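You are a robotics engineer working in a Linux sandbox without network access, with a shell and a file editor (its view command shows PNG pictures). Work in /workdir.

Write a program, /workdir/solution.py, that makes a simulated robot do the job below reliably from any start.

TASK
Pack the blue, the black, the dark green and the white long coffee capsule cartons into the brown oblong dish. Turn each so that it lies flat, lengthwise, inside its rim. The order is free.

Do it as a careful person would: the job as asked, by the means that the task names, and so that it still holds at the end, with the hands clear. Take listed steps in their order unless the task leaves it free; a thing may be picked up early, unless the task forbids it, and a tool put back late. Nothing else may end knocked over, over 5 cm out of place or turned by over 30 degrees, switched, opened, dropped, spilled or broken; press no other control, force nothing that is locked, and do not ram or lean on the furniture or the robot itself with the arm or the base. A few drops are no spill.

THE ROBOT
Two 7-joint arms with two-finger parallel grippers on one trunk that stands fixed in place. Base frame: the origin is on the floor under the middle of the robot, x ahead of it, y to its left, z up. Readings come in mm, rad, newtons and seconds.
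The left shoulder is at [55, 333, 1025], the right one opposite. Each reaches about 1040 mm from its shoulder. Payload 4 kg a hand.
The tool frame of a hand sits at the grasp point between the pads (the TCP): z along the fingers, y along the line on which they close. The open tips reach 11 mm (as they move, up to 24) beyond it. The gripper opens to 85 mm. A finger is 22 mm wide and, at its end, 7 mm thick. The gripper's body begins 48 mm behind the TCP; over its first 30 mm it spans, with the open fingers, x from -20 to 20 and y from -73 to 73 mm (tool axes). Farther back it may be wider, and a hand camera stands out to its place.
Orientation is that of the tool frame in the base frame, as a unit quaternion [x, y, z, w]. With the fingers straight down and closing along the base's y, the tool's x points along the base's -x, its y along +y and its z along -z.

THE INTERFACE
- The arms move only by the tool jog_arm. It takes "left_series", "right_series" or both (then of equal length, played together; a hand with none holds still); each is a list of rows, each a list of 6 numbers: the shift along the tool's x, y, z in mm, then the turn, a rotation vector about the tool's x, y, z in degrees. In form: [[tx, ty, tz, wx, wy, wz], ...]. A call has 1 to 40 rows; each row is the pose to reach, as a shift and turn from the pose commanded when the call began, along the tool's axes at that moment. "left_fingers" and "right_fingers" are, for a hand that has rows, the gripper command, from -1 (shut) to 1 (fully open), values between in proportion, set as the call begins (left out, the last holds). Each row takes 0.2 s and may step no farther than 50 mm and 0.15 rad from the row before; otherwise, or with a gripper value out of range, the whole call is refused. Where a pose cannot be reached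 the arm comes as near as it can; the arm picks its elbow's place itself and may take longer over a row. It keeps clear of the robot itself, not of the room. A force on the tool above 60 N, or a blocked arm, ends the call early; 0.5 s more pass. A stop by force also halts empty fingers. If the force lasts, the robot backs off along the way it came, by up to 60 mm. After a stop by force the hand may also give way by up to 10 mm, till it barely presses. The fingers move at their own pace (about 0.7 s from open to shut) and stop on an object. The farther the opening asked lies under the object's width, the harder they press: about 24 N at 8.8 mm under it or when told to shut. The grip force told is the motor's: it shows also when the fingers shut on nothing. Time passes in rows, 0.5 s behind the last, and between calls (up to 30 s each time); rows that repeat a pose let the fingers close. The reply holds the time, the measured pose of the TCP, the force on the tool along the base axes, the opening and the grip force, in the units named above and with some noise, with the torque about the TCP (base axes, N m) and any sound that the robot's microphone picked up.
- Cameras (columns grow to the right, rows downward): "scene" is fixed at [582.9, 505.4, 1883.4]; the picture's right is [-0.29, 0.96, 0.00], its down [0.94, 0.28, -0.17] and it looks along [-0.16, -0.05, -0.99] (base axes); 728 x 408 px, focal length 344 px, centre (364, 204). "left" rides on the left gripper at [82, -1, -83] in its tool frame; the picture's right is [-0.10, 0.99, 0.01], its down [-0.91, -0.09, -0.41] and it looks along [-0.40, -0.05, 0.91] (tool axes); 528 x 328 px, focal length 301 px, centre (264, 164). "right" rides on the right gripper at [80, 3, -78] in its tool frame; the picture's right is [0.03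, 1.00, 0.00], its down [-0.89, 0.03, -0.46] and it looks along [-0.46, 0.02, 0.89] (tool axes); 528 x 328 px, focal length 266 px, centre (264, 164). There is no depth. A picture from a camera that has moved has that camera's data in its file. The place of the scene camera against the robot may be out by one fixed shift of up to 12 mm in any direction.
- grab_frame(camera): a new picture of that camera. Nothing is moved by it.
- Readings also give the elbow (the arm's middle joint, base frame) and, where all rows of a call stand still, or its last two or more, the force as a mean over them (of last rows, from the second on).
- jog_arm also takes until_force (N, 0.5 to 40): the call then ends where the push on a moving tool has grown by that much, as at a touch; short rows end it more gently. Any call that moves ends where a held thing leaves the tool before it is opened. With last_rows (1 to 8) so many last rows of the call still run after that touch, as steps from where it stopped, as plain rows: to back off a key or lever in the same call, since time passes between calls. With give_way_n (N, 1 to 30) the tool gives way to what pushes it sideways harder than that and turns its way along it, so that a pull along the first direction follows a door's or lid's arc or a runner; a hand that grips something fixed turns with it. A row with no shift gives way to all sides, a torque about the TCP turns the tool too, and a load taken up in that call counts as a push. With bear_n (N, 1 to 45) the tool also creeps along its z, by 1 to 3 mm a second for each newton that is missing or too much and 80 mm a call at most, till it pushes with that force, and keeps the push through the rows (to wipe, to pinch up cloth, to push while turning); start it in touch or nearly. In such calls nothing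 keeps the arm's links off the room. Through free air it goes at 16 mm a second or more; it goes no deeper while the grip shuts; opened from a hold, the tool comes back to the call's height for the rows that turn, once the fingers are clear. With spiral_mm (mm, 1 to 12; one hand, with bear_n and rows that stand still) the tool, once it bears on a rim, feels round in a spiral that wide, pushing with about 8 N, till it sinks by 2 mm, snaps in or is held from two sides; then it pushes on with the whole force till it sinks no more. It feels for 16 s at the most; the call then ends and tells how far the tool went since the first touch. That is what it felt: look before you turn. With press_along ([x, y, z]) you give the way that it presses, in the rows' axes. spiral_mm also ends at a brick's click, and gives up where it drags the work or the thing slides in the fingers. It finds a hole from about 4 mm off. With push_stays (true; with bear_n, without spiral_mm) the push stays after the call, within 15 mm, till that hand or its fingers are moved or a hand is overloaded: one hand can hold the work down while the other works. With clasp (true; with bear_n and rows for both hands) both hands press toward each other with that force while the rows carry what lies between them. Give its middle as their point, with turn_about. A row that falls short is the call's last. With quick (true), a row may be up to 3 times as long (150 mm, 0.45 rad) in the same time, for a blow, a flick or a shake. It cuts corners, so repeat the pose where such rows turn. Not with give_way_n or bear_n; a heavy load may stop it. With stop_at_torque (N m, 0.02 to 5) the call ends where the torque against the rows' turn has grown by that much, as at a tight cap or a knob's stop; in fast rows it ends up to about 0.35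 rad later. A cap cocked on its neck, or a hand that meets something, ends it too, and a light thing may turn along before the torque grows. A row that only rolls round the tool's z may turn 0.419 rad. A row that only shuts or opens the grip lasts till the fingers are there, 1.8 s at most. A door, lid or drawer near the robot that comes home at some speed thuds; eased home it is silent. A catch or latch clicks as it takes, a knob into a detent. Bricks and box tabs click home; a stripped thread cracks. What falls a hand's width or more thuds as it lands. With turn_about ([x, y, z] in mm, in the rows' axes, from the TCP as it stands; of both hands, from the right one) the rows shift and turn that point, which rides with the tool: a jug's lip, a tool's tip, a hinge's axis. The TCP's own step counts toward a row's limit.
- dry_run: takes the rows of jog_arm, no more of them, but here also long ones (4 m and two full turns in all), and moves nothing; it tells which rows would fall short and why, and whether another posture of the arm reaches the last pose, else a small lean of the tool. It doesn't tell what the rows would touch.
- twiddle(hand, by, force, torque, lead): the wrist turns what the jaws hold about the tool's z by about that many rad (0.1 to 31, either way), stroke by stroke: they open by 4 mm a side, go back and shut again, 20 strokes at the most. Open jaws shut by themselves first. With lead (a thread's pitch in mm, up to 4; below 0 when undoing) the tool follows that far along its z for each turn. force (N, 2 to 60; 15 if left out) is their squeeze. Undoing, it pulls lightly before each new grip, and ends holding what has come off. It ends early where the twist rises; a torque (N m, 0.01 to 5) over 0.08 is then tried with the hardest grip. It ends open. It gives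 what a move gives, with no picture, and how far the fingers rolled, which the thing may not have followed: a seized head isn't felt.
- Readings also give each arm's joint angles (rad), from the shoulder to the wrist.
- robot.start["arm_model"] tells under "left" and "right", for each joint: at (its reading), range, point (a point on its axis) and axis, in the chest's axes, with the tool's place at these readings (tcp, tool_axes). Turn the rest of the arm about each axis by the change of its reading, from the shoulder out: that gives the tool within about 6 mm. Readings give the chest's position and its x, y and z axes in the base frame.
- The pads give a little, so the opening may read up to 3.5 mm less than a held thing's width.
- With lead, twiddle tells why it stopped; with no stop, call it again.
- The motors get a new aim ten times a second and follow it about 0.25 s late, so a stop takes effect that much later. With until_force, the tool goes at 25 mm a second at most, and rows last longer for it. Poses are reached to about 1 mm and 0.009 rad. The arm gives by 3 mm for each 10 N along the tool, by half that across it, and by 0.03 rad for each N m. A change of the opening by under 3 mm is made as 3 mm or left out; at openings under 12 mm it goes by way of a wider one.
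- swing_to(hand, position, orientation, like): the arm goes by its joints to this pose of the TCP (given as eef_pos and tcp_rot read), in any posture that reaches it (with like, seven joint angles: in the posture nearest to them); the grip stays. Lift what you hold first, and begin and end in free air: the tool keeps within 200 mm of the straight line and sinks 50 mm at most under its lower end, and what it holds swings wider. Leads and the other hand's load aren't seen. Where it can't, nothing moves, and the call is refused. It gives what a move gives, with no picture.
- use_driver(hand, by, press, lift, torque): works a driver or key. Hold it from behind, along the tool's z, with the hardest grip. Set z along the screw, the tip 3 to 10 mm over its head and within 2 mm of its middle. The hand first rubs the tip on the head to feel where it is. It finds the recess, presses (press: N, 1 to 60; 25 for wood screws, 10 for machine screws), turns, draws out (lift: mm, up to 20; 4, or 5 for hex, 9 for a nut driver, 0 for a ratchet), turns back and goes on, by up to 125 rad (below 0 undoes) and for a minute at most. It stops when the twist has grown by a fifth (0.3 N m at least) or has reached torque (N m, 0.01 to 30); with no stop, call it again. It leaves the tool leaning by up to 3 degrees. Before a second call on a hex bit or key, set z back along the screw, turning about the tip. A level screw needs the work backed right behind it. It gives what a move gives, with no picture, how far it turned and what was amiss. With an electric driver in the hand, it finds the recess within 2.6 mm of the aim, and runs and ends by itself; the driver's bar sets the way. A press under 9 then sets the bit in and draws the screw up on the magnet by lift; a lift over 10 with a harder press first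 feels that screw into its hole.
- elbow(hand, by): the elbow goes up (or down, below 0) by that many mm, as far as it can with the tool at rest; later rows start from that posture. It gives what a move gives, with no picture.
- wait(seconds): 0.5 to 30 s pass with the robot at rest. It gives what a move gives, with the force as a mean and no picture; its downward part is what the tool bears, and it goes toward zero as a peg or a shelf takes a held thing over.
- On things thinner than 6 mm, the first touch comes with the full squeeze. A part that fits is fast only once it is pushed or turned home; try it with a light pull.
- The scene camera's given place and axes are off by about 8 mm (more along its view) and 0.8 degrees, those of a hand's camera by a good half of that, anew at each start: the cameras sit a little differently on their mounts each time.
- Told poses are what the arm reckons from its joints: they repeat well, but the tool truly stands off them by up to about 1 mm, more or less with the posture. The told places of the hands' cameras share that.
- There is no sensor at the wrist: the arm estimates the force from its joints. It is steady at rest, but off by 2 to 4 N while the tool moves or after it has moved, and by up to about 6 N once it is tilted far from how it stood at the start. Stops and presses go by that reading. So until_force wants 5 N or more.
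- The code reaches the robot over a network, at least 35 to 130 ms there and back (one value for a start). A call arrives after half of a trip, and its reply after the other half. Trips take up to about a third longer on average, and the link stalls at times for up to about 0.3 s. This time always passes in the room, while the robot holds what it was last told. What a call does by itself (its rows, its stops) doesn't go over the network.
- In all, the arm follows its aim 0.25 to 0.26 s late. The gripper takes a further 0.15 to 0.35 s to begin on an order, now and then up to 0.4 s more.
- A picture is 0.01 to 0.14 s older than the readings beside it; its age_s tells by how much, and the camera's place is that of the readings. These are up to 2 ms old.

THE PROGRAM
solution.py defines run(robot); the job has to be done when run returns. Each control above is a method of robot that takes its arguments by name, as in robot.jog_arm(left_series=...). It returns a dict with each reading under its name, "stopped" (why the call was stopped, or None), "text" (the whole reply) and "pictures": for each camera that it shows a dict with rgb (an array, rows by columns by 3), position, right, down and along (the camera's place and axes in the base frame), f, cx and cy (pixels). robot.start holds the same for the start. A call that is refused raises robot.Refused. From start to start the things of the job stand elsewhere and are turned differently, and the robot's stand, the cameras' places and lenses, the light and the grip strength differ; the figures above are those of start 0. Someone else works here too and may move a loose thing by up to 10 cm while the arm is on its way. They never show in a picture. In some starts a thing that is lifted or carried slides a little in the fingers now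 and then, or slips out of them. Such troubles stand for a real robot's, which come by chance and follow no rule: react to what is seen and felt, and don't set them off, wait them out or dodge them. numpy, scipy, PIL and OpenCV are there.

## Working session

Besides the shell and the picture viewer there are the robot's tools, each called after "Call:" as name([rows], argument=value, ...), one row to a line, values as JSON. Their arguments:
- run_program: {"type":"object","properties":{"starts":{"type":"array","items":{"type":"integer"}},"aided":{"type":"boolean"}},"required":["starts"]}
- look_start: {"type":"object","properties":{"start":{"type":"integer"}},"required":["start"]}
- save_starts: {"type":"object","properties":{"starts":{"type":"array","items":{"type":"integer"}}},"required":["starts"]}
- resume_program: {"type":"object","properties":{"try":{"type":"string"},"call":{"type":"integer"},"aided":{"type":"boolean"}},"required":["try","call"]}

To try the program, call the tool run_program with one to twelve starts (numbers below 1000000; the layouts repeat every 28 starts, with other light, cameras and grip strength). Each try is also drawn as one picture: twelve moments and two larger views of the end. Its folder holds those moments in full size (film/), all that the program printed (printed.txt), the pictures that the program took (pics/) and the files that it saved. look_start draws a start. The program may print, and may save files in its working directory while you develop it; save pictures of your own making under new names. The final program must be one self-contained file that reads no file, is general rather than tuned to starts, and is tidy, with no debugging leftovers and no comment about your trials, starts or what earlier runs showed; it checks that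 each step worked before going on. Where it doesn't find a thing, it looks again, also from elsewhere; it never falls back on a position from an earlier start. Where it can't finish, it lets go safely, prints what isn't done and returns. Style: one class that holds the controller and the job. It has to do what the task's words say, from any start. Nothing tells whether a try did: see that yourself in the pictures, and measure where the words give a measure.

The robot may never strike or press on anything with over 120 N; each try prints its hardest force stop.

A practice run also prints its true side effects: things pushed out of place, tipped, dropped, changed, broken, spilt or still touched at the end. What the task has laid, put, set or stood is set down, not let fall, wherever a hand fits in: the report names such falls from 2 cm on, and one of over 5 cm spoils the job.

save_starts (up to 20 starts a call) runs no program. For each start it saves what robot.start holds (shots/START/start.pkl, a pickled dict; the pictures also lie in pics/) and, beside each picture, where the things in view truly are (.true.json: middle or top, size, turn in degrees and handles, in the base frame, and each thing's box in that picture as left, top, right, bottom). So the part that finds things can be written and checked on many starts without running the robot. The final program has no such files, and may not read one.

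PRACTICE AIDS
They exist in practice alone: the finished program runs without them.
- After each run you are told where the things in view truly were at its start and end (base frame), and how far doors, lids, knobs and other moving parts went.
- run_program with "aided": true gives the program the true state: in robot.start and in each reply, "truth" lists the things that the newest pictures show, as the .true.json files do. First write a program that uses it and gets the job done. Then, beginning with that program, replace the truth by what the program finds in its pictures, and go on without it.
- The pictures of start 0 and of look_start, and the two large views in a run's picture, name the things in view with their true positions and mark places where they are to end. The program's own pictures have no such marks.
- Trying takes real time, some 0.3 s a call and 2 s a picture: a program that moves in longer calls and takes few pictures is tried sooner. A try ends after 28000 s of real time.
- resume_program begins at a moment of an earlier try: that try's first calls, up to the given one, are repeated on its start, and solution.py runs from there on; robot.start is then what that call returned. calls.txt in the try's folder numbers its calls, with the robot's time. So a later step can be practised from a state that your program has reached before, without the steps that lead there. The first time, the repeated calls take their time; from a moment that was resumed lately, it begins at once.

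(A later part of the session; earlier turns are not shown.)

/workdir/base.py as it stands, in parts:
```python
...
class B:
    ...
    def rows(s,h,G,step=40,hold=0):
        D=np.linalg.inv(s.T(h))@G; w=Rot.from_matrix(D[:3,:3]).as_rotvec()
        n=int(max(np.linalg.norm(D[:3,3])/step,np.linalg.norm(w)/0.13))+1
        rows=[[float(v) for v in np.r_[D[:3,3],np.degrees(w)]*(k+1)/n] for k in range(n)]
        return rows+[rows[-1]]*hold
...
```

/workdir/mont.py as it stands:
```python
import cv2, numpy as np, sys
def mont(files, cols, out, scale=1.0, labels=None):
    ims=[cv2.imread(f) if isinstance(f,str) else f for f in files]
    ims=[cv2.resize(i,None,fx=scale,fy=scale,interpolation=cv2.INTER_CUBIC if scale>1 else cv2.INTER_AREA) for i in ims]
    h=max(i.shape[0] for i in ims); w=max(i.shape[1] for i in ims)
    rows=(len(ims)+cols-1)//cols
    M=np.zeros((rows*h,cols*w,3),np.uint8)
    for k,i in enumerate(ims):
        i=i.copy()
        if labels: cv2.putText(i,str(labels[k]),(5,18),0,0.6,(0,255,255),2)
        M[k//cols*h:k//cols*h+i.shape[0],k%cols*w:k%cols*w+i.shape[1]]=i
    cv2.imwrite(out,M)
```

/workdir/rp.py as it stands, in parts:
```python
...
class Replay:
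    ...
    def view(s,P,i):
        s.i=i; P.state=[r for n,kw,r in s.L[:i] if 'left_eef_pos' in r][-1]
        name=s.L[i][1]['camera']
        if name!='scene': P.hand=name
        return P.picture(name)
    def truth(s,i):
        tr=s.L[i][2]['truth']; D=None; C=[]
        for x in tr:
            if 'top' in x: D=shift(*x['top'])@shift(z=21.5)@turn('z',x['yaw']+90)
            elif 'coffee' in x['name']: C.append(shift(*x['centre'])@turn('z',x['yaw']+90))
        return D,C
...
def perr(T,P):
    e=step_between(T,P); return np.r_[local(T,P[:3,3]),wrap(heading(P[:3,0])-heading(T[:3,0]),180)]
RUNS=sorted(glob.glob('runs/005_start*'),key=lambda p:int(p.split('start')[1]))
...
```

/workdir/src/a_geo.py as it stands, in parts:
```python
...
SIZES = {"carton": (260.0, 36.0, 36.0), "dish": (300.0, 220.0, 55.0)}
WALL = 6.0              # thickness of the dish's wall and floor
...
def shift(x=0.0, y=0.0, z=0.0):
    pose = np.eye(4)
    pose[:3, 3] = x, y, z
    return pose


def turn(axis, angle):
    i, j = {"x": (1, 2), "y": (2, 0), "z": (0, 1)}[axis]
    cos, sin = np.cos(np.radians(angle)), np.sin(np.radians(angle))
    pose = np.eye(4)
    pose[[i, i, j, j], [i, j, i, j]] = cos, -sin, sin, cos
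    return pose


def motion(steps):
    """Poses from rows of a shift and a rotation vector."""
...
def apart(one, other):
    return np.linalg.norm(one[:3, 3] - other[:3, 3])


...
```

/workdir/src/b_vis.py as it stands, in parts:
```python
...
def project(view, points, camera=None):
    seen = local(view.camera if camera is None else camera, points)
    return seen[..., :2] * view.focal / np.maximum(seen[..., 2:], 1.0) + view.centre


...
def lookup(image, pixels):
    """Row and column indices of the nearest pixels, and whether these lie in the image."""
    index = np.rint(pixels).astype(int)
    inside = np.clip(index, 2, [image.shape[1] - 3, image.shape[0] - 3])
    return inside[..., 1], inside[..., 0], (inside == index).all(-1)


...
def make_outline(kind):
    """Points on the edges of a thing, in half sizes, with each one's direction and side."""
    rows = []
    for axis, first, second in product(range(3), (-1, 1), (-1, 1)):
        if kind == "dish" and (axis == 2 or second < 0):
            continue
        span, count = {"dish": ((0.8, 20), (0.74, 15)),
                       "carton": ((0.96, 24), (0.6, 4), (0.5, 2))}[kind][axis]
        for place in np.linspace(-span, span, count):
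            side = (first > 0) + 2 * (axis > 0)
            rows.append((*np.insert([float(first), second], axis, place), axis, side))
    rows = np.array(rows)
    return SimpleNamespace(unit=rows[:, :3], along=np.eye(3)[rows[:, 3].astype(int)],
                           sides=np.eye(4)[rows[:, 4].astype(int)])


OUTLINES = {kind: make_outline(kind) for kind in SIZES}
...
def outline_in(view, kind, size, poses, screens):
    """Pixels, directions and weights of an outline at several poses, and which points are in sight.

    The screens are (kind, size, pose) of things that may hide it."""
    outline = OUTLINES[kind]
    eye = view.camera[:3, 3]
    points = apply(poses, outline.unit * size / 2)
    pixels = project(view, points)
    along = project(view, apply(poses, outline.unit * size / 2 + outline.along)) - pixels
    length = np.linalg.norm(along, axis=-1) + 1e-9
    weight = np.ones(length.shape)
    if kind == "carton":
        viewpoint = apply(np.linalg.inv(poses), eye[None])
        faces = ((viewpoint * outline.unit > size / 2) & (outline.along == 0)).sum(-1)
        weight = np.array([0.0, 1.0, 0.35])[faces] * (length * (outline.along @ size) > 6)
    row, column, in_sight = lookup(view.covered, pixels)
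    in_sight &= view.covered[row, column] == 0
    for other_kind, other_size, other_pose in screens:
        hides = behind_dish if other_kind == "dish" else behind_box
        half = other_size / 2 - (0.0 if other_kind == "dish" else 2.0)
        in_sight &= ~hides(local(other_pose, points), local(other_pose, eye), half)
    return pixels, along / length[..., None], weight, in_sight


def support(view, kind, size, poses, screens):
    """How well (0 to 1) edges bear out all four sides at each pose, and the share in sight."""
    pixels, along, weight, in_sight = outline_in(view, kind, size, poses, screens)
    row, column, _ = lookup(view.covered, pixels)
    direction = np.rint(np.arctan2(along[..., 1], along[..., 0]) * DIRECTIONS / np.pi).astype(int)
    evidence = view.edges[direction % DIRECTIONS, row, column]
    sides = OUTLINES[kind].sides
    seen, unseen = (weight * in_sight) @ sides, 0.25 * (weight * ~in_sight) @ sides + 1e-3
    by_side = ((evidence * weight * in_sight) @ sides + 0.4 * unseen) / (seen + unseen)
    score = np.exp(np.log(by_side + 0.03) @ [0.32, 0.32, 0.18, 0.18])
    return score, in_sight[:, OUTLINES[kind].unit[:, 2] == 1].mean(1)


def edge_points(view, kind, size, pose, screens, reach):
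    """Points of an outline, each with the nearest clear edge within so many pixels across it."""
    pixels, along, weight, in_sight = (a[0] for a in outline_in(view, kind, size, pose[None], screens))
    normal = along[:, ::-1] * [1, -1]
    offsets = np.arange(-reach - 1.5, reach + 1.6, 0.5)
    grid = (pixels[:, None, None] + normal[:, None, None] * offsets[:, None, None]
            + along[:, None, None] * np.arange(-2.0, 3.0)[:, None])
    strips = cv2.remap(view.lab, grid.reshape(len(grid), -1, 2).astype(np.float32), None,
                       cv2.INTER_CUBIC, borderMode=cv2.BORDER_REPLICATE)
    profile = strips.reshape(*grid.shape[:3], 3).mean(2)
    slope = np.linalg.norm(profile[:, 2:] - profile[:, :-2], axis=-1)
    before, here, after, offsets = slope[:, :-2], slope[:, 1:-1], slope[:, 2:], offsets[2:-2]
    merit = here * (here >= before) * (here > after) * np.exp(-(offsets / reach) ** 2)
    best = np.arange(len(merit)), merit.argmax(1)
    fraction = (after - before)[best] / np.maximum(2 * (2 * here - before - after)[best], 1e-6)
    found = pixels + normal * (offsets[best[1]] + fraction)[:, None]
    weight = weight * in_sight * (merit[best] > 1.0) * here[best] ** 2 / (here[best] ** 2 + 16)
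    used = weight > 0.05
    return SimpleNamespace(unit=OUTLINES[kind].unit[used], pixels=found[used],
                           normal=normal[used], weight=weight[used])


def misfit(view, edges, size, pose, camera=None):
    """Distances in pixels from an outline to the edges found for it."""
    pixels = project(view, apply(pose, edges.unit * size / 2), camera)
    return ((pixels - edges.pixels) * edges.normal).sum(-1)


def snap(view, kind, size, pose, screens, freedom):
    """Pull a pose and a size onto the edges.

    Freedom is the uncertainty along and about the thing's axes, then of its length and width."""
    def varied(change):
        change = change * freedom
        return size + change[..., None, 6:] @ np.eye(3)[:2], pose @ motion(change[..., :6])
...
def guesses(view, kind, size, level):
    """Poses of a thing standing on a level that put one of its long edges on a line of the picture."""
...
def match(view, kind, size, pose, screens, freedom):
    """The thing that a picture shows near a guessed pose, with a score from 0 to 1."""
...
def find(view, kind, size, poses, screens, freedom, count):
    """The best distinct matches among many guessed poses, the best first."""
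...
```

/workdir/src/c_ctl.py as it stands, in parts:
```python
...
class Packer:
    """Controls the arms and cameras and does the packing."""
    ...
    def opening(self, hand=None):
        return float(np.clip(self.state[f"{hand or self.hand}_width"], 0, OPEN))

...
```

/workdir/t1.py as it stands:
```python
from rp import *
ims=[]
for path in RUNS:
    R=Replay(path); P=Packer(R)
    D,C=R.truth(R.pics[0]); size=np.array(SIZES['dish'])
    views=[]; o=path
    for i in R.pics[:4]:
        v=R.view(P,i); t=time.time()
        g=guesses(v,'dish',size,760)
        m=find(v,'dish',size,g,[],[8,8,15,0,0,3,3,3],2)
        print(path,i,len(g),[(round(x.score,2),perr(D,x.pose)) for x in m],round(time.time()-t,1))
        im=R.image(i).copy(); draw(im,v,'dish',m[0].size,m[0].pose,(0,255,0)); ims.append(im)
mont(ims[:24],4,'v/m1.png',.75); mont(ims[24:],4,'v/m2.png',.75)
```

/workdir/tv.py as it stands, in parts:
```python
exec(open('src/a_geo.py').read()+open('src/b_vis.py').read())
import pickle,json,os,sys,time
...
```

View /workdir/v/m1.png

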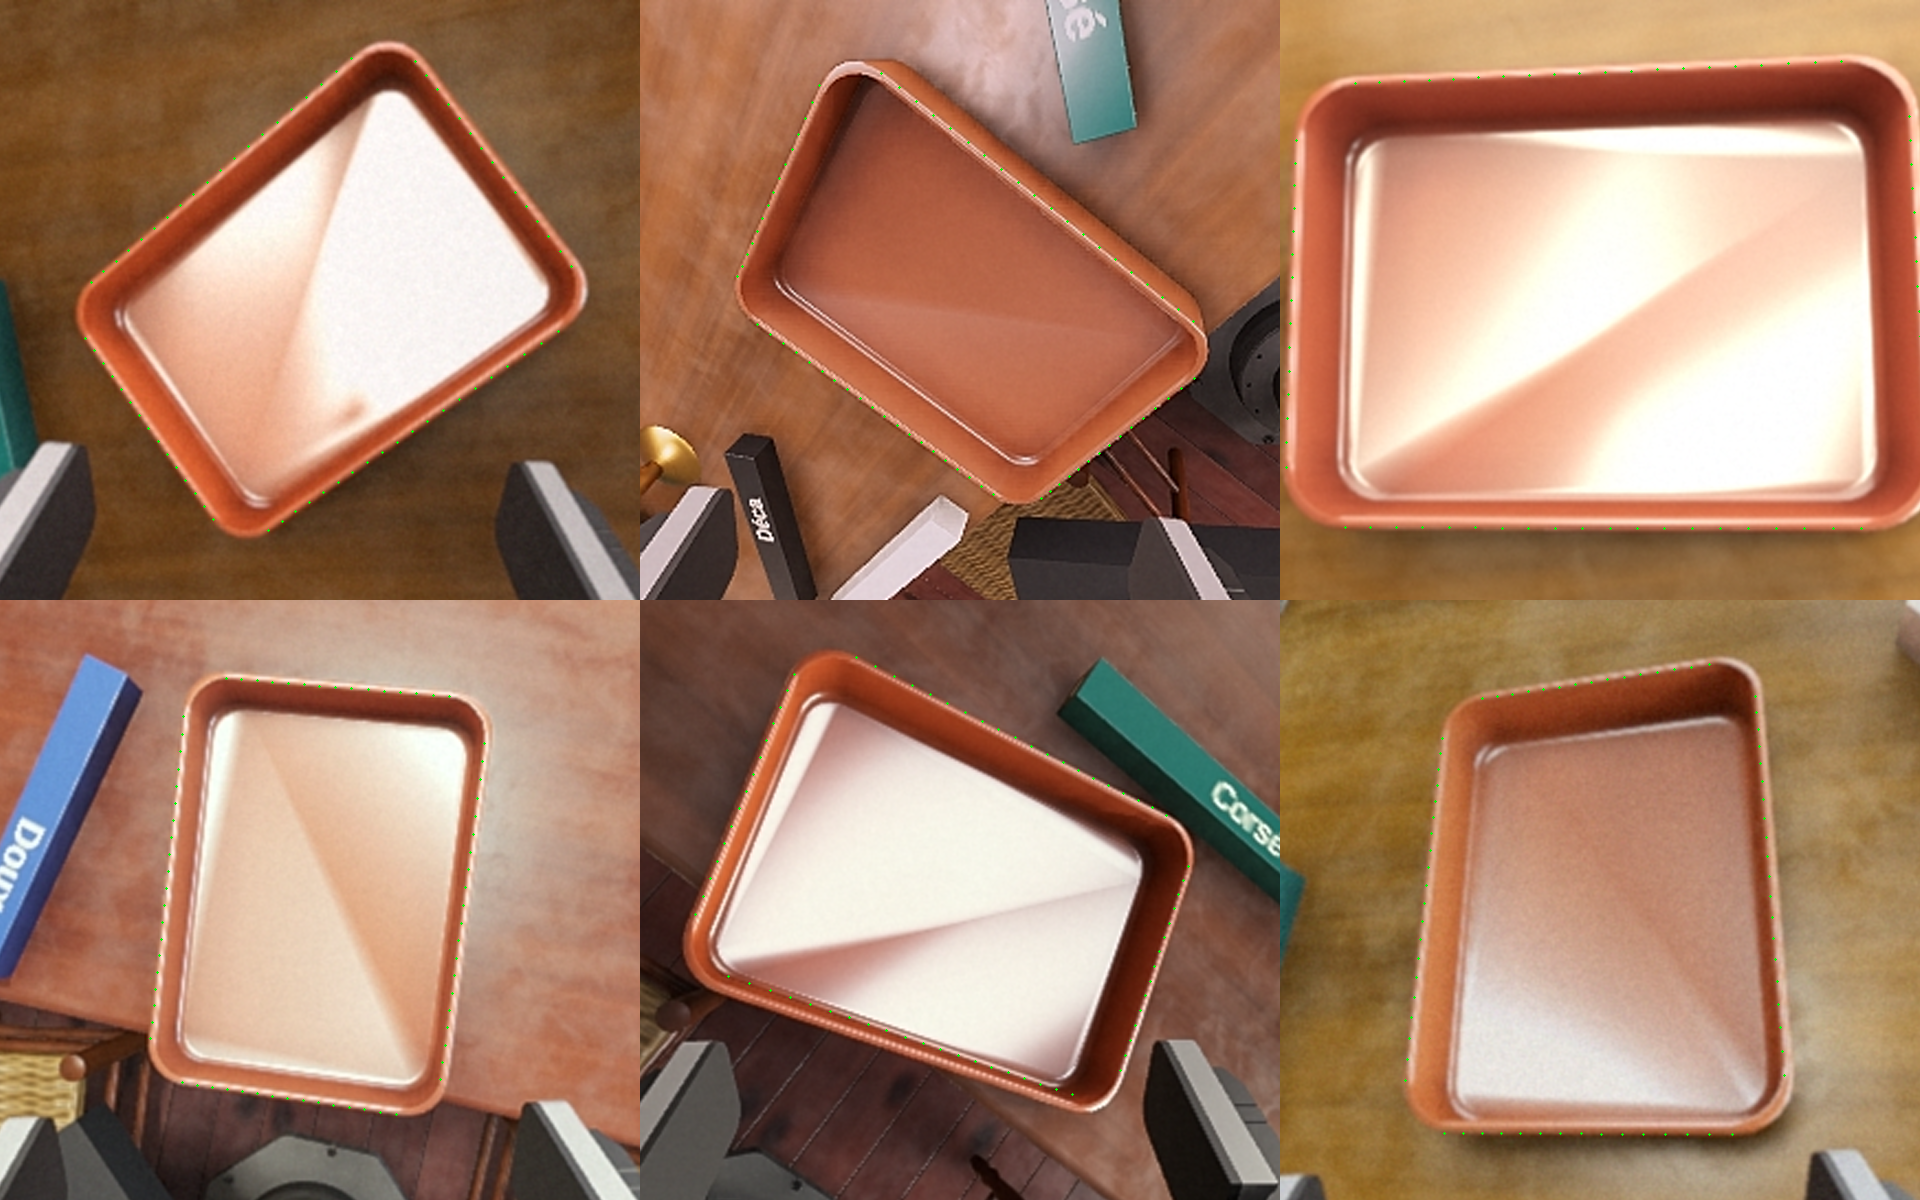

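```bash
cd /workdir && python3 - <<'EOF'
s=open('src/b_vis.py').read()
s=s.replace('''    rows = np.array(rows)
    return SimpleNamespace(unit=rows[:, :3], along''','''    rows = np.array(rows)
    if kind == "dish":
        rows[:, :3] *= 1 - np.divide((WALL, WALL, 1.0), SIZES[kind])
    return SimpleNamespace(unit=rows[:, :3], along''')
s=s.replace('''    length = np.linalg.norm(along, axis=-1) + 1e-9
    weight = np.ones(length.shape)''','''    length = np.linalg.norm(along, axis=-1)
    weight = np.ones(length.shape)''')
s=s.replace("return pixels, along / length[..., None], weight, in_sight","return pixels, along, weight, in_sight")
s=s.replace("in_sight[:, OUTLINES[kind].unit[:, 2] == 1].mean(1)","in_sight[:, OUTLINES[kind].unit[:, 2] > 0.9].mean(1)")
a=s.index('def edge_points'); b=s.index('def misfit')
s=s[:a]+'''def edge_points(view, kind, size, pose, screens, reach):
    """Points of an outline, each with the nearest clear edge within so many pixels across it.

    A carton's edge is a step in colour; the dish's rim is a light line."""
    pixels, along, weight, in_sight = (a[0] for a in outline_in(view, kind, size, pose[None], screens))
    scale = np.linalg.norm(along, axis=1, keepdims=True) + 1e-9
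    along = along / scale
    normal = along[:, ::-1] * [1, -1]
    offsets = np.arange(-reach - 1.0, reach + 1.1, 0.5)

    def profiles(aside):
        grid = ((pixels + aside * normal)[:, None, None] + normal[:, None, None] * offsets[:, None, None]
                + along[:, None, None] * np.arange(-2.0, 3.0)[:, None])
        strips = cv2.remap(view.lab, grid.reshape(len(grid), -1, 2).astype(np.float32), None,
                           cv2.INTER_CUBIC, borderMode=cv2.BORDER_REPLICATE)
        return strips.reshape(*grid.shape[:3], 3).mean(2)

    if kind == "dish":
        one, other = (profiles(0) - profiles(side * np.maximum(2.0, 5 * scale)) for side in (-1, 1))
        contrast = np.sqrt(np.maximum((one * other).sum(-1), 0)) * ((one + other)[..., 0] > 0)
    else:
        contrast = np.linalg.norm(profiles(0.5) - profiles(-0.5), axis=-1)
    before, here, after, offsets = contrast[:, :-2], contrast[:, 1:-1], contrast[:, 2:], offsets[1:-1]
    merit = here * (here >= before) * (here > after) * np.exp(-(offsets / reach) ** 2)
    best = np.arange(len(merit)), merit.argmax(1)
    fraction = (after - before)[best] / np.maximum(2 * (2 * here - before - after)[best], 1e-6)
    found = pixels + normal * (offsets[best[1]] + fraction)[:, None]
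    weight = weight * in_sight * (merit[best] > 1.0) * here[best] ** 2 / (here[best] ** 2 + 16)
    used = weight > 0.05
    return SimpleNamespace(unit=OUTLINES[kind].unit[used], pixels=found[used],
                           normal=normal[used], weight=weight[used])


'''+s[b:]
open('src/b_vis.py','w').write(s)
EOF
cat > t3.py <<'EOF'
from rp import *
def adjust(views,dishes,prior):
    def unpack(c):
        c=c*prior
        return motion(c[:6]), dishes[0].pose@motion([*c[6:9],0,0,c[9]]), np.array(SIZES['dish'])+[*c[10:12],0]
    c=np.zeros(12)
    edges=[edge_points(v,'dish',d.size,d.pose,[],2.5) for v,d in zip(views,dishes)]
    for reach in (3.,2.5,2):
        def res(c):
            mount,pose,size=unpack(c)
            r=np.concatenate([misfit(v,e,size,pose,v.told@mount) for v,e in zip(views,edges)])
            w=np.concatenate([e.weight for e in edges])
            return np.r_[np.sqrt(w)*r/(1+r*r)**.25/SIG,c]
        sol=least_squares(res,c); c=sol.x
        mount,pose,size=unpack(c)
        for v in views: v.camera=v.told@mount
        edges=[edge_points(v,'dish',size,pose,[],reach) for v in views]
    r=np.concatenate([misfit(v,e,size,pose) for v,e in zip(views,edges)])
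    sd=np.sqrt(np.diag(np.linalg.inv(sol.jac.T@sol.jac)))*prior
    return c*prior,mount,pose,size,np.median(abs(r)),sd
SIG=1.5
ims=[]
for path in RUNS:
    R=Replay(path); P=Packer(R)
    D,C=R.truth(R.pics[0]); size=np.array(SIZES['dish'])
    views=[R.view(P,i) for i in R.pics[:4]]
    ds=[find(v,'dish',size,guesses(v,'dish',size,760),[],[8,8,15,0,0,3,3,3],2)[0] for v in views]
    c,mount,pose,size,r,sd=adjust(views,ds,np.array([4,4,5,.5,.5,.5,30,30,30,5,6,6]))
    print(path[9:],'mount',c[:3],np.round(c[3:6]*10),'dish',perr(D,pose),size[:2],round(r,2),'sd',sd[[0,1,2,6,7,8]])
    P.mounts[views[0].name]=mount; table=pose[2,3]-27.5
    es=[]
    for i in R.pics:
        if R.L[i][1]['camera']!=views[0].name: continue
        v=R.view(P,i)
        if P.opening()<80: continue
        D,C=R.truth(i); cs=np.array(SIZES['carton'])
        for T in C:
            if apart(T,D)<110: continue
            G=T.copy(); G[2,3]=table+18
            m=match(v,'carton',cs,G,[('dish',size,pose)],[8,5,0,0,0,3,3,1])
            if m.in_sight>.95 and np.linalg.norm(project(v,T[:3,3])-v.centre)<80: es.append(np.r_[perr(T,m.pose),m.size[:2],m.score*10])
    print(np.array(es))
EOF
python3 t3.py
```

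```text
start1 mount [  1.2  -2.7 -10.4] [3. 3. 0.] dish [-5.8 -0.4 21.9  0.6] [286.1 209. ] 0.5 sd [2.4 2.4 4.1 0.4 0.5 1.9]Traceback (most recent call last):
  File "/workdir/t3.py", line 38, in <module>
    if apart(T,D)<110: continue
       ~~~~~^^^^^
  File "<string>", line 84, in apart
TypeError: 'NoneType' object is not subscriptable
```

```bash
cd /workdir && sed -i 's/round(x.score,2)/float(round(x.score,2))/' t1.py && python3 t1.py | cut -c10-150
```

```text
start1 4 7378 [(0.93, array([ 2.9, -3.3, -5.1,  0.7])), (0.54, array([341.6, -84.2,  -2.9,  64.7]))] 0.1
start1 6 8374 [(0.95, array([ 4.4, -1.6, -4.7,  0.6])), (0.5, array([155.2, 319.7,  -6. , -29.7]))] 0.1
start1 8 9688 [(0.93, array([-1.4,  0. , -5. ,  0.3])), (0.92, array([-1.5, -0.8, -6.3,  0.6]))] 0.1
start1 10 12942 [(0.92, array([-3.9, -3.6, -3.7,  0.8])), (0.92, array([-4.2, -4. , -4.6,  0.9]))] 0.1
start2 4 8982 [(0.99, array([0.1, 0.9, 4.4, 0. ])), (0.99, array([0.1, 0.9, 4.6, 0.1]))] 0.1
start2 6 8566 [(0.96, array([0.9, 1.6, 4. , 0.1])), (0.96, array([0.9, 1.8, 4.4, 0.2]))] 0.1
start2 8 9442 [(0.95, array([ 0.5, -0.6,  5.6,  0.5])), (0.57, array([  0.6, -40.9,   4.8,   0.2]))] 0.1
start2 10 12652 [(0.97, array([ 2.9,  2.6,  3.6, -0. ])), (0.57, array([  2.3, -11.8,   6.1,  -9.3]))] 0.1
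start3 4 10262 [(0.93, array([-3.4,  1.2,  2.9, -0.2])), (0.81, array([-1. ,  7.6,  7.5, -0.3]))] 0.1
start3 6 6406 [(0.98, array([ 1. , -2.9,  3.2, -0.3])), (0.96, array([ 0.3,  1.5, -1.7, -0.3]))] 0.1
start3 8 7346 [(0.97, array([ 1.3, -0.6,  3.7, -0.4])), (0.96, array([ 0.9,  3.3,  0.7, -0.5]))] 0.1
start3 10 7208 [(0.98, array([ 3.5,  1.6,  3.6, -0.4])), (0.58, array([  2.7, -11.1,   1.9,  -0.3]))] 0.1
start5 4 20546 [(0.89, array([-2.2, -2.2,  4.6, -0.5])), (0.84, array([  2.5, -10.3,  -3.1,  -0.6]))] 0.2
start5 6 5970 [(0.92, array([ 13.5, -10.4, -11.6,  -0.4])), (0.64, array([ 13.7,   1.4, -12.2,  -0.3]))] 0.1
start5 8 19680 [(0.86, array([ 7.8, -2.4, -1.5, -0.4])), (0.76, array([-15.7, 263.6, -12.4,  88.2]))] 0.2
start5 10 11562 [(0.91, array([ 5.9, -1.7, -0.1, -0.4])), (0.88, array([ 7.8, -7.1, -4.3, -0.4]))] 0.1
start6 4 12538 [(0.85, array([-4.7, -5.2,  3.5,  0.5])), (0.48, array([ -4.7, -11.2,   6.4,   0.3]))] 0.1
start6 6 7376 [(0.91, array([-4. , -3.3,  1.2,  0.5])), (0.43, array([407.9, 230. ,  10.7,  -1.9]))] 0.1
start6 8 6712 [(0.94, array([ 2.4, -2.4,  2.9,  0.3])), (0.89, array([ 3.9,  4.1, -2.9,  0.3]))] 0.1
start6 10 6706 [(0.95, array([1.9, 2.7, 2.7, 0.6])), (0.5, array([-405.9, -136.5,    4.4,   83.2]))] 0.1
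start7 4 9754 [(0.95, array([-0.4,  4.3, -2.9, -0.2])), (0.59, array([ -9.2, 471.9,  -6.4, -10.5]))] 0.1
start7 6 20294 [(0.9, array([-0.6, -0.5, -1.3, -0.6])), (0.84, array([-0.5,  5.5,  2.7, -0.7]))] 0.2
start7 8 9674 [(0.96, array([-2.3,  4.1, -6.9, -0.6])), (0.95, array([-1.5, -0.5, -2.5, -0.5]))] 0.1
start7 10 9906 [(0.96, array([-2.9, -0.6, -3.5, -1.5])), (0.95, array([-2.5,  1.1, -2.7, -0.5]))] 0.1
start11 4 8980 [(0.94, array([-1.2, -0.9,  4.4,  0.6])), (0.78, array([ -0.1, -25.5,   2. ,   5.1]))] 0.1
start11 6 5256 [(0.91, array([4.1, 3.3, 2.7, 0.4])), (0.52, array([ 4.1, 34.6,  3.6,  0.8]))] 0.1
start11 8 7762 [(0.94, array([1.5, 1.7, 5.2, 0.6])), (0.66, array([  1.7, -10.4,   8.2,   6.6]))] 0.1
start11 10 9650 [(0.94, array([ 4.6, -1.7,  4. ,  0.3])), (0.75, array([  5.1, -29.9,  -0.6,   4.5]))] 0.1
start15 4 5854 [(0.97, array([-5.8, -7.5, -0.8,  0.3])), (0.5, array([-16.5, 210.4, -14.1,   0.2]))] 0.1
start15 6 11570 [(0.91, array([  7.9, -11.2,   0.7,   0.3])), (0.56, array([-285.3,  -35.1,   -9.9,   87.1]))] 0.1
start15 8 17310 [(0.94, array([-3.3,  6.1,  1.4,  0.3])), (0.54, array([363.6, 936.1, -11.5, -71.5]))] 0.2
start15 10 5984 [(0.98, array([ 3.6,  6. , -0.3,  0.3])), (0.55, array([-254.6,   50. ,  -10. ,  -90. ]))] 0.1
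start17 4 8484 [(0.94, array([ 5.1, -0.1, -0.3,  0.5])), (0.71, array([  5.2, -12.3,  -0.8,   0.4]))] 0.1
start17 6 5402 [(0.93, array([-0.4, -3.8, -0.7,  0.5])), (0.55, array([   7. , -218.9,   -7.2,    0.4]))] 0.1
start17 8 7552 [(0.93, array([-3.6, -0. , -0.9,  0.5])), (0.71, array([ -3.5, -19. ,  -1.3,   0.4]))] 0.1
start17 10 10268 [(0.9, array([-0.9,  6.1,  2.2,  0.5])), (0.74, array([-0.7, -8.4,  2.7,  0.5]))] 0.1
start20 4 8098 [(0.85, array([ 1.7,  3.6,  5.4, -0.1])), (0.85, array([1.8, 3.4, 5.1, 0. ]))] 0.1
start20 6 6460 [(0.85, array([ 0.7, -4.2,  7.1, -0.4])), (0.51, array([ 138.5, -357.5,    6.4,   32.1]))] 0.1
start20 8 4250 [(0.92, array([-1.3, -4. ,  6.4, -0.2])), (0.5, array([ -14.6, -218.8,    4.6,   -0.3]))] 0.1
start20 10 20024 [(0.79, array([-6.9, -3.5,  2. , -0.2])), (0.63, array([1340. , 3099.6,  -23.8,   -3.2]))] 0.2
start21 4 9074 [(0.92, array([-2. , -0.1, -5.5, -0.2])), (0.58, array([ -11.6, -217. ,   -9.4,   -0. ]))] 0.1
start21 6 11464 [(0.88, array([ 1.6,  4.7, -4.6, -0.2])), (0.49, array([121. , 360.8, -13.1,  71.9]))] 0.1
start21 8 10794 [(0.87, array([ 3.7,  0.2, -4. , -0. ])), (0.54, array([  3.1, -47.7,  -4.1,  -1.3]))] 0.1
start21 10 6648 [(0.94, array([ 4.9, -2.6, -3.3,  0. ])), (0.55, array([-231.1,   57.1,   -7.8,   87.1]))] 0.1
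start24 4 11370 [(0.95, array([ 3.4,  3.5, -2.5,  0.6])), (0.94, array([ 3.5,  4.7, -3.4, -0.1]))] 0.1
start24 6 9146 [(0.94, array([-2.5,  2.3, -4.4, -0. ])), (0.53, array([ -45.5, -250. ,   -4.1,   77.7]))] 0.1
start24 8 8930 [(0.94, array([-2. , -2.7, -3.4, -0.1])), (0.94, array([-2. , -2.6, -3.6, -0.1]))] 0.1
start24 10 13090 [(0.95, array([ 3.3, -2.5, -4.6,  0. ])), (0.82, array([ 4.4,  4. , -9.7, -0.1]))] 0.1
```

View /workdir/v/m1.png

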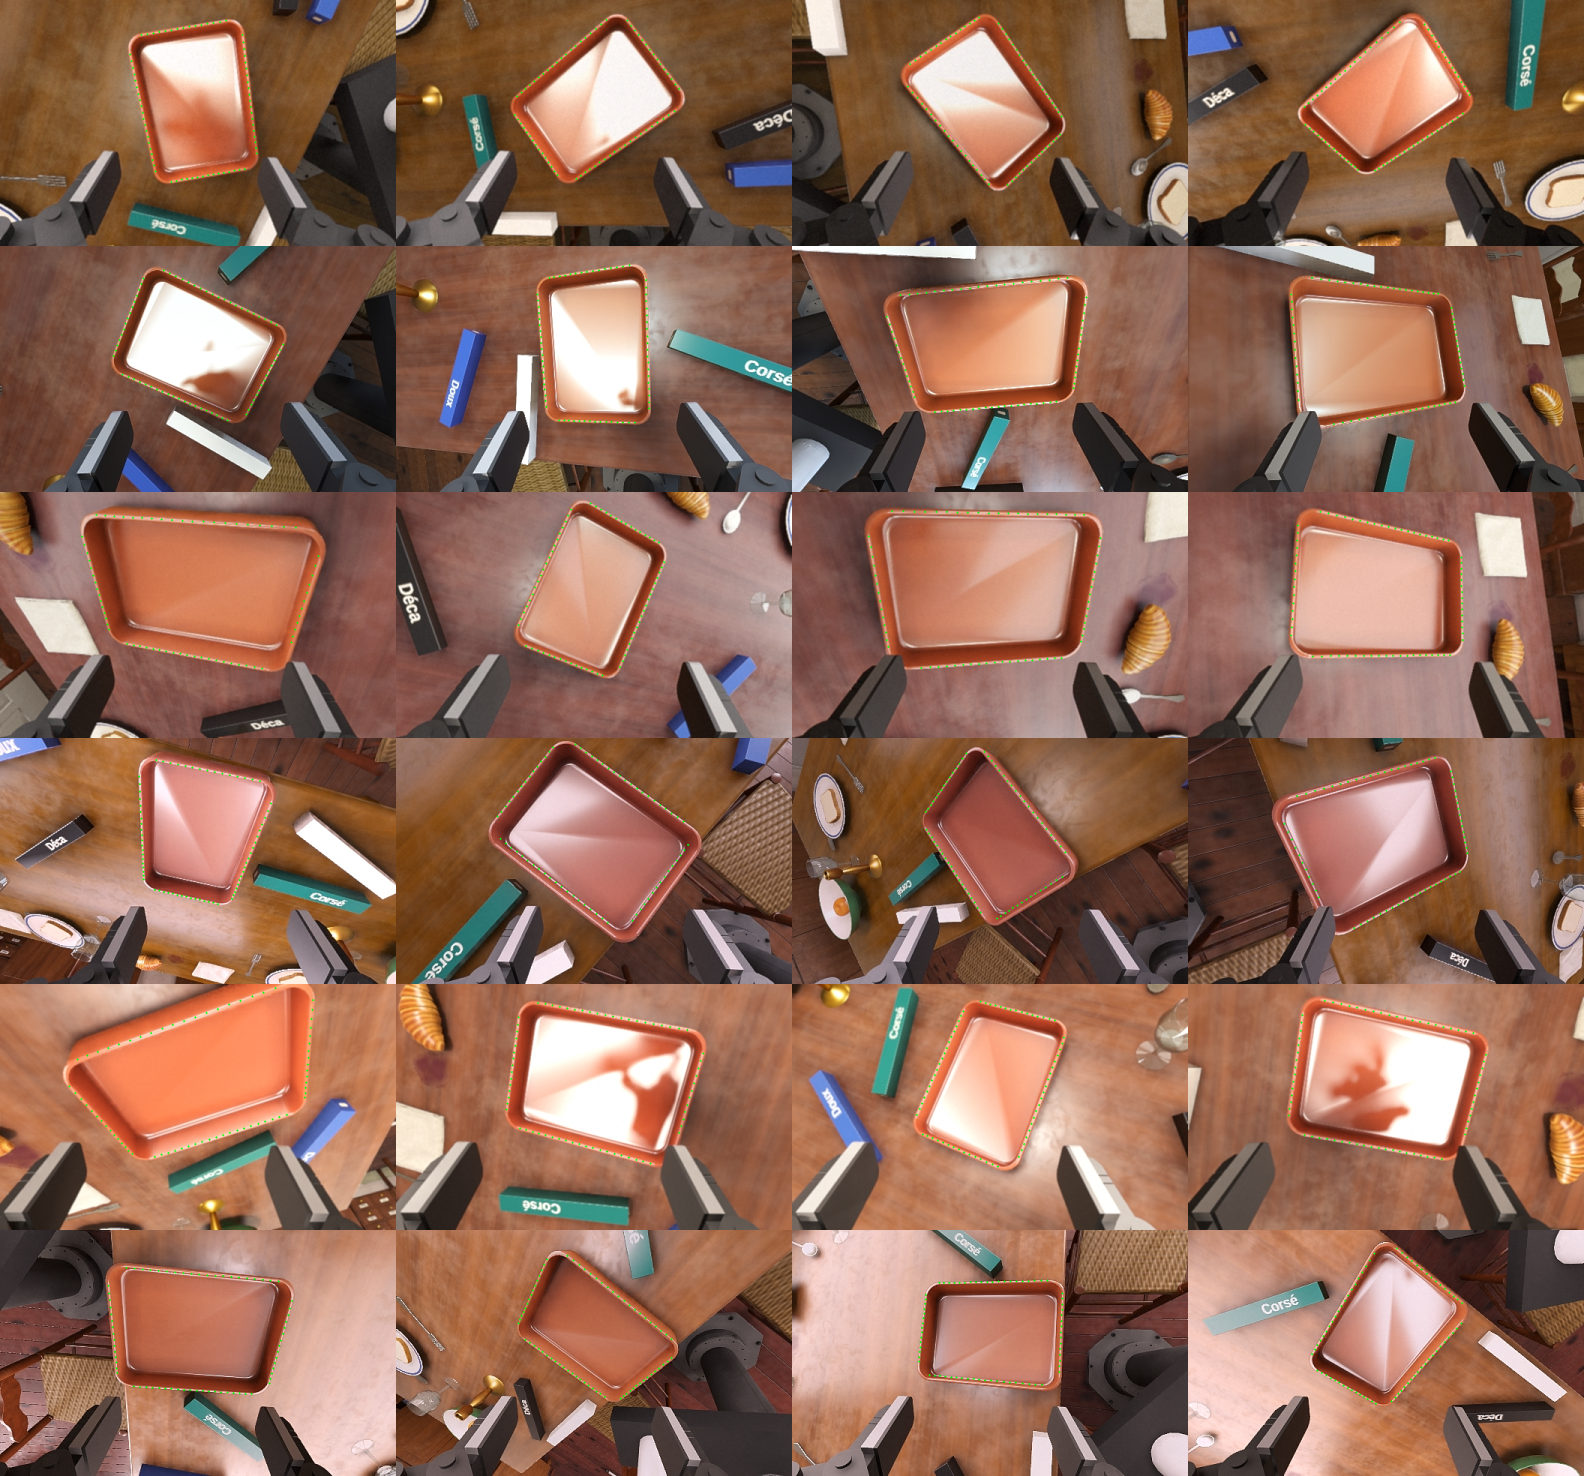

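```bash
cd /workdir && python3 - <<'EOF'
s=open('rp.py').read()
s=s.replace("tr=s.L[i][2]['truth']; D=None; C=[]","tr=s.L[i][2]['truth']; D=None if i==0 else s.truth(0)[0]; C=[]")
open('rp.py','w').write(s)
s=open('t3.py').read()
s=s.replace("    c=np.zeros(12)\n","    c=np.zeros(12)\n    for d in dishes:\n        if d.pose[:3,0]@dishes[0].pose[:3,0]<0: d.pose=d.pose@turn('z',180)\n")
open('t3.py','w').write(s)
EOF
python3 t3.py
```

```text
start1 mount [ 2.5 -0.5 -2.7] [ 2. -1.  0.] dish [ 0.4 -1.2  1.8  0.6] [296.7 217.3] 0.23 sd [2.1 2.  4.  0.2 0.4 1.4]
[[ -1.1   0.4   1.8   0.3 258.7  36.4  10. ]
 [  0.6  -1.1   1.8   0.6 257.2  35.2   8.8]
 [ -1.8   0.3   1.8   0.6 258.3  36.    9.5]
 [  0.2  -1.    1.8  -0.  259.   36.6  10.1]]
start2 mount [-0.   0.9  5.1] [ 3.  1. -1.] dish [ 0.3  1.3 -0.3  0.3] [300.3 220.1] 0.21 sd [1.7 1.6 3.  0.3 0.3 0.6]
[[ -0.   -0.5  -0.3  -0.1 260.7  35.9   9.7]
 [ -1.   -1.1  -0.3   0.1 260.3  35.4   9.1]
 [  1.4  -0.8  -0.3   0.  260.9  35.4  10. ]
 [ -0.2   0.5  -0.3  -0.  260.8  36.1  10.1]]
start3 mount [ 1.7 -0.2  3.6] [ 1.  1. -2.] dish [-1.2  0.1 -0.5 -0.1] [300.8 220.8] 0.28 sd [1.6 1.3 2.6 0.3 0.2 0.8]
[[ -1.    0.1  -0.5   0.3 261.6  36.2  10.2]
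 [ -0.5   0.5  -0.5   0.1 262.2  36.9  10.2]
 [ -0.2   0.1  -0.5  -0.3 261.9  34.8  10.2]
 [ -1.    0.2  -0.5   0.3 261.1  36.   10.1]
 [  0.2  -0.9  -0.5  -0.  260.5  35.1   9.1]]
start5 mount [-1.1  0.2  3.6] [-0.  2. -1.] dish [ 6.1 -2.5 -0.7 -0.4] [295. 222.] 0.16 sd [1.5 1.2 3.3 0.4 0.2 0.8]
[[ -1.2   0.2  -0.7   0.3 262.1  36.5   9.5]
 [ -2.9  -0.8  -0.7   0.4 262.1  36.4   9.8]
 [ -0.3  -1.   -0.7   0.  262.4  36.1   9.7]]
start6 mount [-0.2  2.3  5.3] [ 0. -4. -0.] dish [-0.6 -0.2  0.   0.4] [298.3 218.8] 0.35 sd [1.8 1.7 3.2 0.3 0.2 0.8]
[[ -1.4   0.5   0.    0.8 259.7  35.3   9.4]
 [  0.8   1.7   0.    0.4 259.1  35.5   9.4]
 [  0.3   1.9   0.   -0.2 260.1  36.6   9.9]
 [ -2.2  -0.2   0.    0.1 258.5  35.6   9.7]]
start7 mount [-0.9 -1.9 -1.7] [-0.  2.  0.] dish [-0.7  1.5 -2.1 -0.5] [301.1 220.4] 0.17 sd [1.8 1.6 3.2 0.3 0.2 0.8]
[[  1.3   0.8  -2.1  -0.8 260.6  36.3  10.1]
 [ -0.3  -1.3  -2.1  -0.9 260.7  36.4  10. ]
 [ -1.6   0.   -2.1  -0.8 260.5  35.6   9.2]
 [ -1.4  -0.5  -2.1  -0.6 260.5  36.3  10.1]]
start11 mount [-0.9 -0.1  2.1] [-2. -1.  3.] dish [ 1.6  1.1 -0.   0.2] [301.8 221.8] 0.26 sd [1.4 1.2 2.2 0.3 0.3 0.6]
[[ -0.4   0.4  -0.    0.2 262.   36.1   9.7]
 [ -0.1   0.6  -0.   -0.1 262.3  36.8  10. ]
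 [  0.1   0.9  -0.   -0.2 261.7  36.4  10.1]
 [  0.   -0.1  -0.    0.  261.4  36.    9.2]
 [ -0.3   0.4  -0.    0.6 262.1  36.7   9.9]]
start15 mount [ 2.7 -5.5 -0.2] [3. 2. 2.] dish [ 0.7 -1.7 -0.4  0.2] [301.1 220.5] 0.19 sd [1.4 1.2 3.1 0.3 0.2 0.6]
[[ -0.1  -0.1  -0.4  -0.7 259.9  35.    9.3]
 [  0.9   0.2  -0.4   0.1 260.6  35.9   9.6]
 [ -0.1  -0.2  -0.4   0.2 261.2  36.   10. ]
 [  0.7   0.7  -0.4   0.3 260.6  36.    9.5]]
start17 mount [ 0.6 -2.5 -2.9] [2. 0. 1.] dish [ 0.8 -0.2  2.9  0.4] [299.7 220.1] 0.21 sd [1.6 2.1 2.7 0.3 0.9 2.2]
[[ -0.   -1.4   2.9   0.  261.4  36.8   9.9]
 [ -0.5   0.5   2.9  -0.1 260.6  36.4   9.6]
 [ -1.4   0.4   2.9   0.3 260.2  35.8   9.9]
 [ -2.4  -1.    2.9  -0.4 258.4  35.1   9.4]]
start20 mount [-0.7  2.1  2.9] [-1. -1. -1.] dish [ 0.8 -1.3 -0.1 -0.2] [303.9 222.1] 0.21 sd [1.2 1.1 3.  0.3 0.2 0.6]
[[ -0.4   1.2  -0.1   0.2 263.1  37.1   9.5]
 [  1.    0.3  -0.1   0.5 263.   36.3   9.8]
 [  0.3  -0.6  -0.1   0.2 262.   35.8   8.9]
 [ -1.4  -1.2  -0.1   0.2 263.1  36.7   7.8]
 [ -1.1  -0.1  -0.1  -0.2 262.7  36.4   7.8]
 [ -1.4  -0.6  -0.1   0.2 263.   36.8   7.9]
 [ -0.6   0.1  -0.1  -0.1 262.8  36.7   7.8]]
start21 mount [-0.6  3.5 -2.6] [ 2.  6. -2.] dish [ 0.7 -0.2 -0.4  0.2] [298.7 219.3] 0.25 sd [1.4 1.1 2.5 0.2 0.2 0.6]
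[[ -0.5  -0.4  -0.4  -0.5 259.6  35.9   9.9]
 [ -0.2  -0.5  -0.4  -0.2 259.3  35.8   8.6]
 [  0.9  -0.5  -0.4   0.3 259.9  36.3  10. ]
 [  0.8  -0.2  -0.4  -0.3 258.4  35.3   9. ]]
start24 mount [ 3.4  1.4 -0.7] [-2.  0. -1.] dish [ 1.1  0.6 -0.8  0. ] [298.7 219.2] 0.2 sd [1.8 1.9 4.  0.2 0.4 1.3]
[[ -0.2   1.4  -0.8  -0.4 260.1  34.3   9.7]
 [  0.7   0.8  -0.8  -0.5 258.6  35.2   8.9]
 [ -0.7  -0.5  -0.8  -0.5 260.   35.9  10.1]]
```

```bash
cd /workdir && cat > t4.py <<'EOF'
from rp import *
def adjust(views,dishes,prior):
    def unpack(c):
        c=c*prior
        return motion(c[:6]), dishes[0].pose@motion([*c[6:9],0,0,c[9]]), np.array(SIZES['dish'])+[*c[10:12],0], 1+c[12]/100
    c=np.zeros(13); f0=views[0].focal
    for d in dishes:
        if d.pose[:3,0]@dishes[0].pose[:3,0]<0: d.pose=d.pose@turn('z',180)
    edges=[edge_points(v,'dish',d.size,d.pose,[],2.5) for v,d in zip(views,dishes)]
    for reach in (3.,2.5,2):
        def res(c):
            mount,pose,size,z=unpack(c)
            for v in views: v.focal=f0*z
            r=np.concatenate([misfit(v,e,size,pose,v.told@mount) for v,e in zip(views,edges)])
            w=np.concatenate([e.weight for e in edges])
            return np.r_[np.sqrt(w)*r/(1+r*r)**.25/SIG,c]
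        sol=least_squares(res,c); c=sol.x; res(c)
        mount,pose,size,z=unpack(c)
        for v in views: v.camera=v.told@mount
        edges=[edge_points(v,'dish',size,pose,[],reach) for v in views]
    r=np.concatenate([misfit(v,e,size,pose) for v,e in zip(views,edges)])
    sd=np.sqrt(np.diag(np.linalg.inv(sol.jac.T@sol.jac)))*prior
    return c*prior,mount,pose,size,np.median(abs(r)),sd
SIG=1.5
prof=[]
for path in RUNS:
    R=Replay(path); P=Packer(R)
    D,C=R.truth(R.pics[0]); size=np.array(SIZES['dish'])
    views=[R.view(P,i) for i in R.pics[:4]]
    ds=[find(v,'dish',size,guesses(v,'dish',size,D[2,3]-25),[],[8,8,15,0,0,3,3,3],2)[0] for v in views]
    c,mount,pose,size,r,sd=adjust(views,ds,np.array([4,4,5,.5,.5,.5,30,30,30,5,6,6,1]))
    print(path[9:],'mount',c[:3],np.round(c[3:6]*10),'f%',round(c[12],2),'dish',perr(D,pose),size[:2],round(r,2),'sd',sd[[0,1,2,6,7,8,12]])
    for v in views:
      tab=np.zeros((4,9))
      for a,dz in enumerate((0,2,4,6)):
        for b,inset in enumerate(range(4,21,2)):
            u=OUTLINES['dish']; sz=size-[2*inset-6,2*inset-6,0]; G=shift(z=-48.5+dz)@pose
            px,al,w,ins=outline_in(v,'dish',sz,G[None],[('dish',size,pose)])
            row,col,_=lookup(v.covered,px); d=np.rint(np.arctan2(al[...,1],al[...,0])*18/np.pi).astype(int)%18
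            tab[a,b]=v.edges[d,row,col][ins].mean()
      prof.append(tab)
print(np.round(100*np.mean(prof,0))); print(np.round(100*np.min(prof,0)))
EOF
python3 t4.py
```

```text
start1 mount [ 2.4 -0.5 -2.4] [ 2. -1.  1.] f% -0.23 dish [ 0.4 -1.2  1.9  0.5] [297.1 217.5] 0.24 sd [2.1 2.  4.2 0.2 0.4 1.5 0.9]
start2 mount [-0.   1.   5.3] [ 3.  1. -1.] f% -0.27 dish [ 0.2  1.3 -0.2  0.2] [301.  220.5] 0.21 sd [1.7 1.6 3.  0.3 0.3 0.8 0.8]
start3 mount [ 1.7 -0.2  3.5] [ 1.  1. -1.] f% -0.15 dish [-1.2  0.1 -0.4 -0.1] [301.2 221.1] 0.26 sd [1.6 1.3 2.6 0.4 0.2 0.9 0.8]
start5 mount [-1.   0.2  3.8] [-0.  2.  0.] f% 0.08 dish [ 2.2 -2.5 -0.9 -0.4] [303.  221.8] 0.15 sd [1.4 1.1 3.2 0.4 0.2 0.8 0.8]
start6 mount [-0.7  1.1  2.9] [-2. -3.  1.] f% -0.19 dish [-0.9 -0.2  0.9  0.5] [299.7 219.7] 0.32 sd [1.8 1.7 3.3 0.3 0.2 0.9 0.9]
start7 mount [-0.8 -2.  -1.6] [-0.  2.  0.] f% -0.09 dish [-0.8  1.4 -2.1 -0.5] [301.3 220.6] 0.19 sd [1.9 1.7 3.3 0.3 0.2 0.9 0.8]
start11 mount [-0.9 -0.1  2. ] [-2. -1.  3.] f% -0.02 dish [1.6 1.1 0.  0.2] [301.8 221.8] 0.26 sd [1.4 1.3 2.2 0.3 0.3 0.8 0.8]
start15 mount [ 2.9 -5.4 -0.7] [3. 2. 2.] f% 0.27 dish [ 0.7 -1.8 -0.5  0.2] [300.7 220.3] 0.2 sd [1.4 1.2 3.1 0.3 0.2 0.7 0.8]
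start17 mount [ 0.7 -2.5 -2.7] [2. 0. 1.] f% -0.08 dish [ 0.8 -0.2  2.8  0.4] [299.9 220.3] 0.21 sd [1.6 2.1 2.7 0.3 0.9 2.3 0.8]
start20 mount [-0.7  2.1  2.8] [-1. -1. -1.] f% 0.24 dish [ 0.8 -1.3 -0.2 -0.2] [303.3 221.7] 0.2 sd [1.3 1.1 3.1 0.3 0.2 0.7 0.8]
start21 mount [-0.5  3.8 -2.3] [ 3.  6. -2.] f% -0.13 dish [ 0.7 -0.1 -0.4  0.1] [299.  219.5] 0.25 sd [1.4 1.1 2.5 0.2 0.2 0.7 0.8]
start24 mount [ 3.5  1.4 -0.5] [-2.  0. -1.] f% -0.25 dish [ 1.1  0.5 -0.6  0. ] [299.  219.5] 0.2 sd [1.8 1.9 4.1 0.2 0.4 1.5 0.9]
[[79. 83. 84. 85. 83. 75. 66. 53. 39.]
 [77. 81. 83. 85. 84. 78. 69. 58. 43.]
 [75. 79. 82. 84. 84. 80. 72. 61. 47.]
 [72. 78. 81. 82. 83. 81. 74. 64. 51.]]
[[66. 69. 68. 65. 62. 50. 44. 34. 15.]
 [60. 67. 68. 66. 63. 56. 45. 37. 21.]
 [58. 66. 67. 67. 65. 61. 49. 39. 31.]
 [53. 59. 64. 67. 64. 61. 53. 43. 35.]]
```

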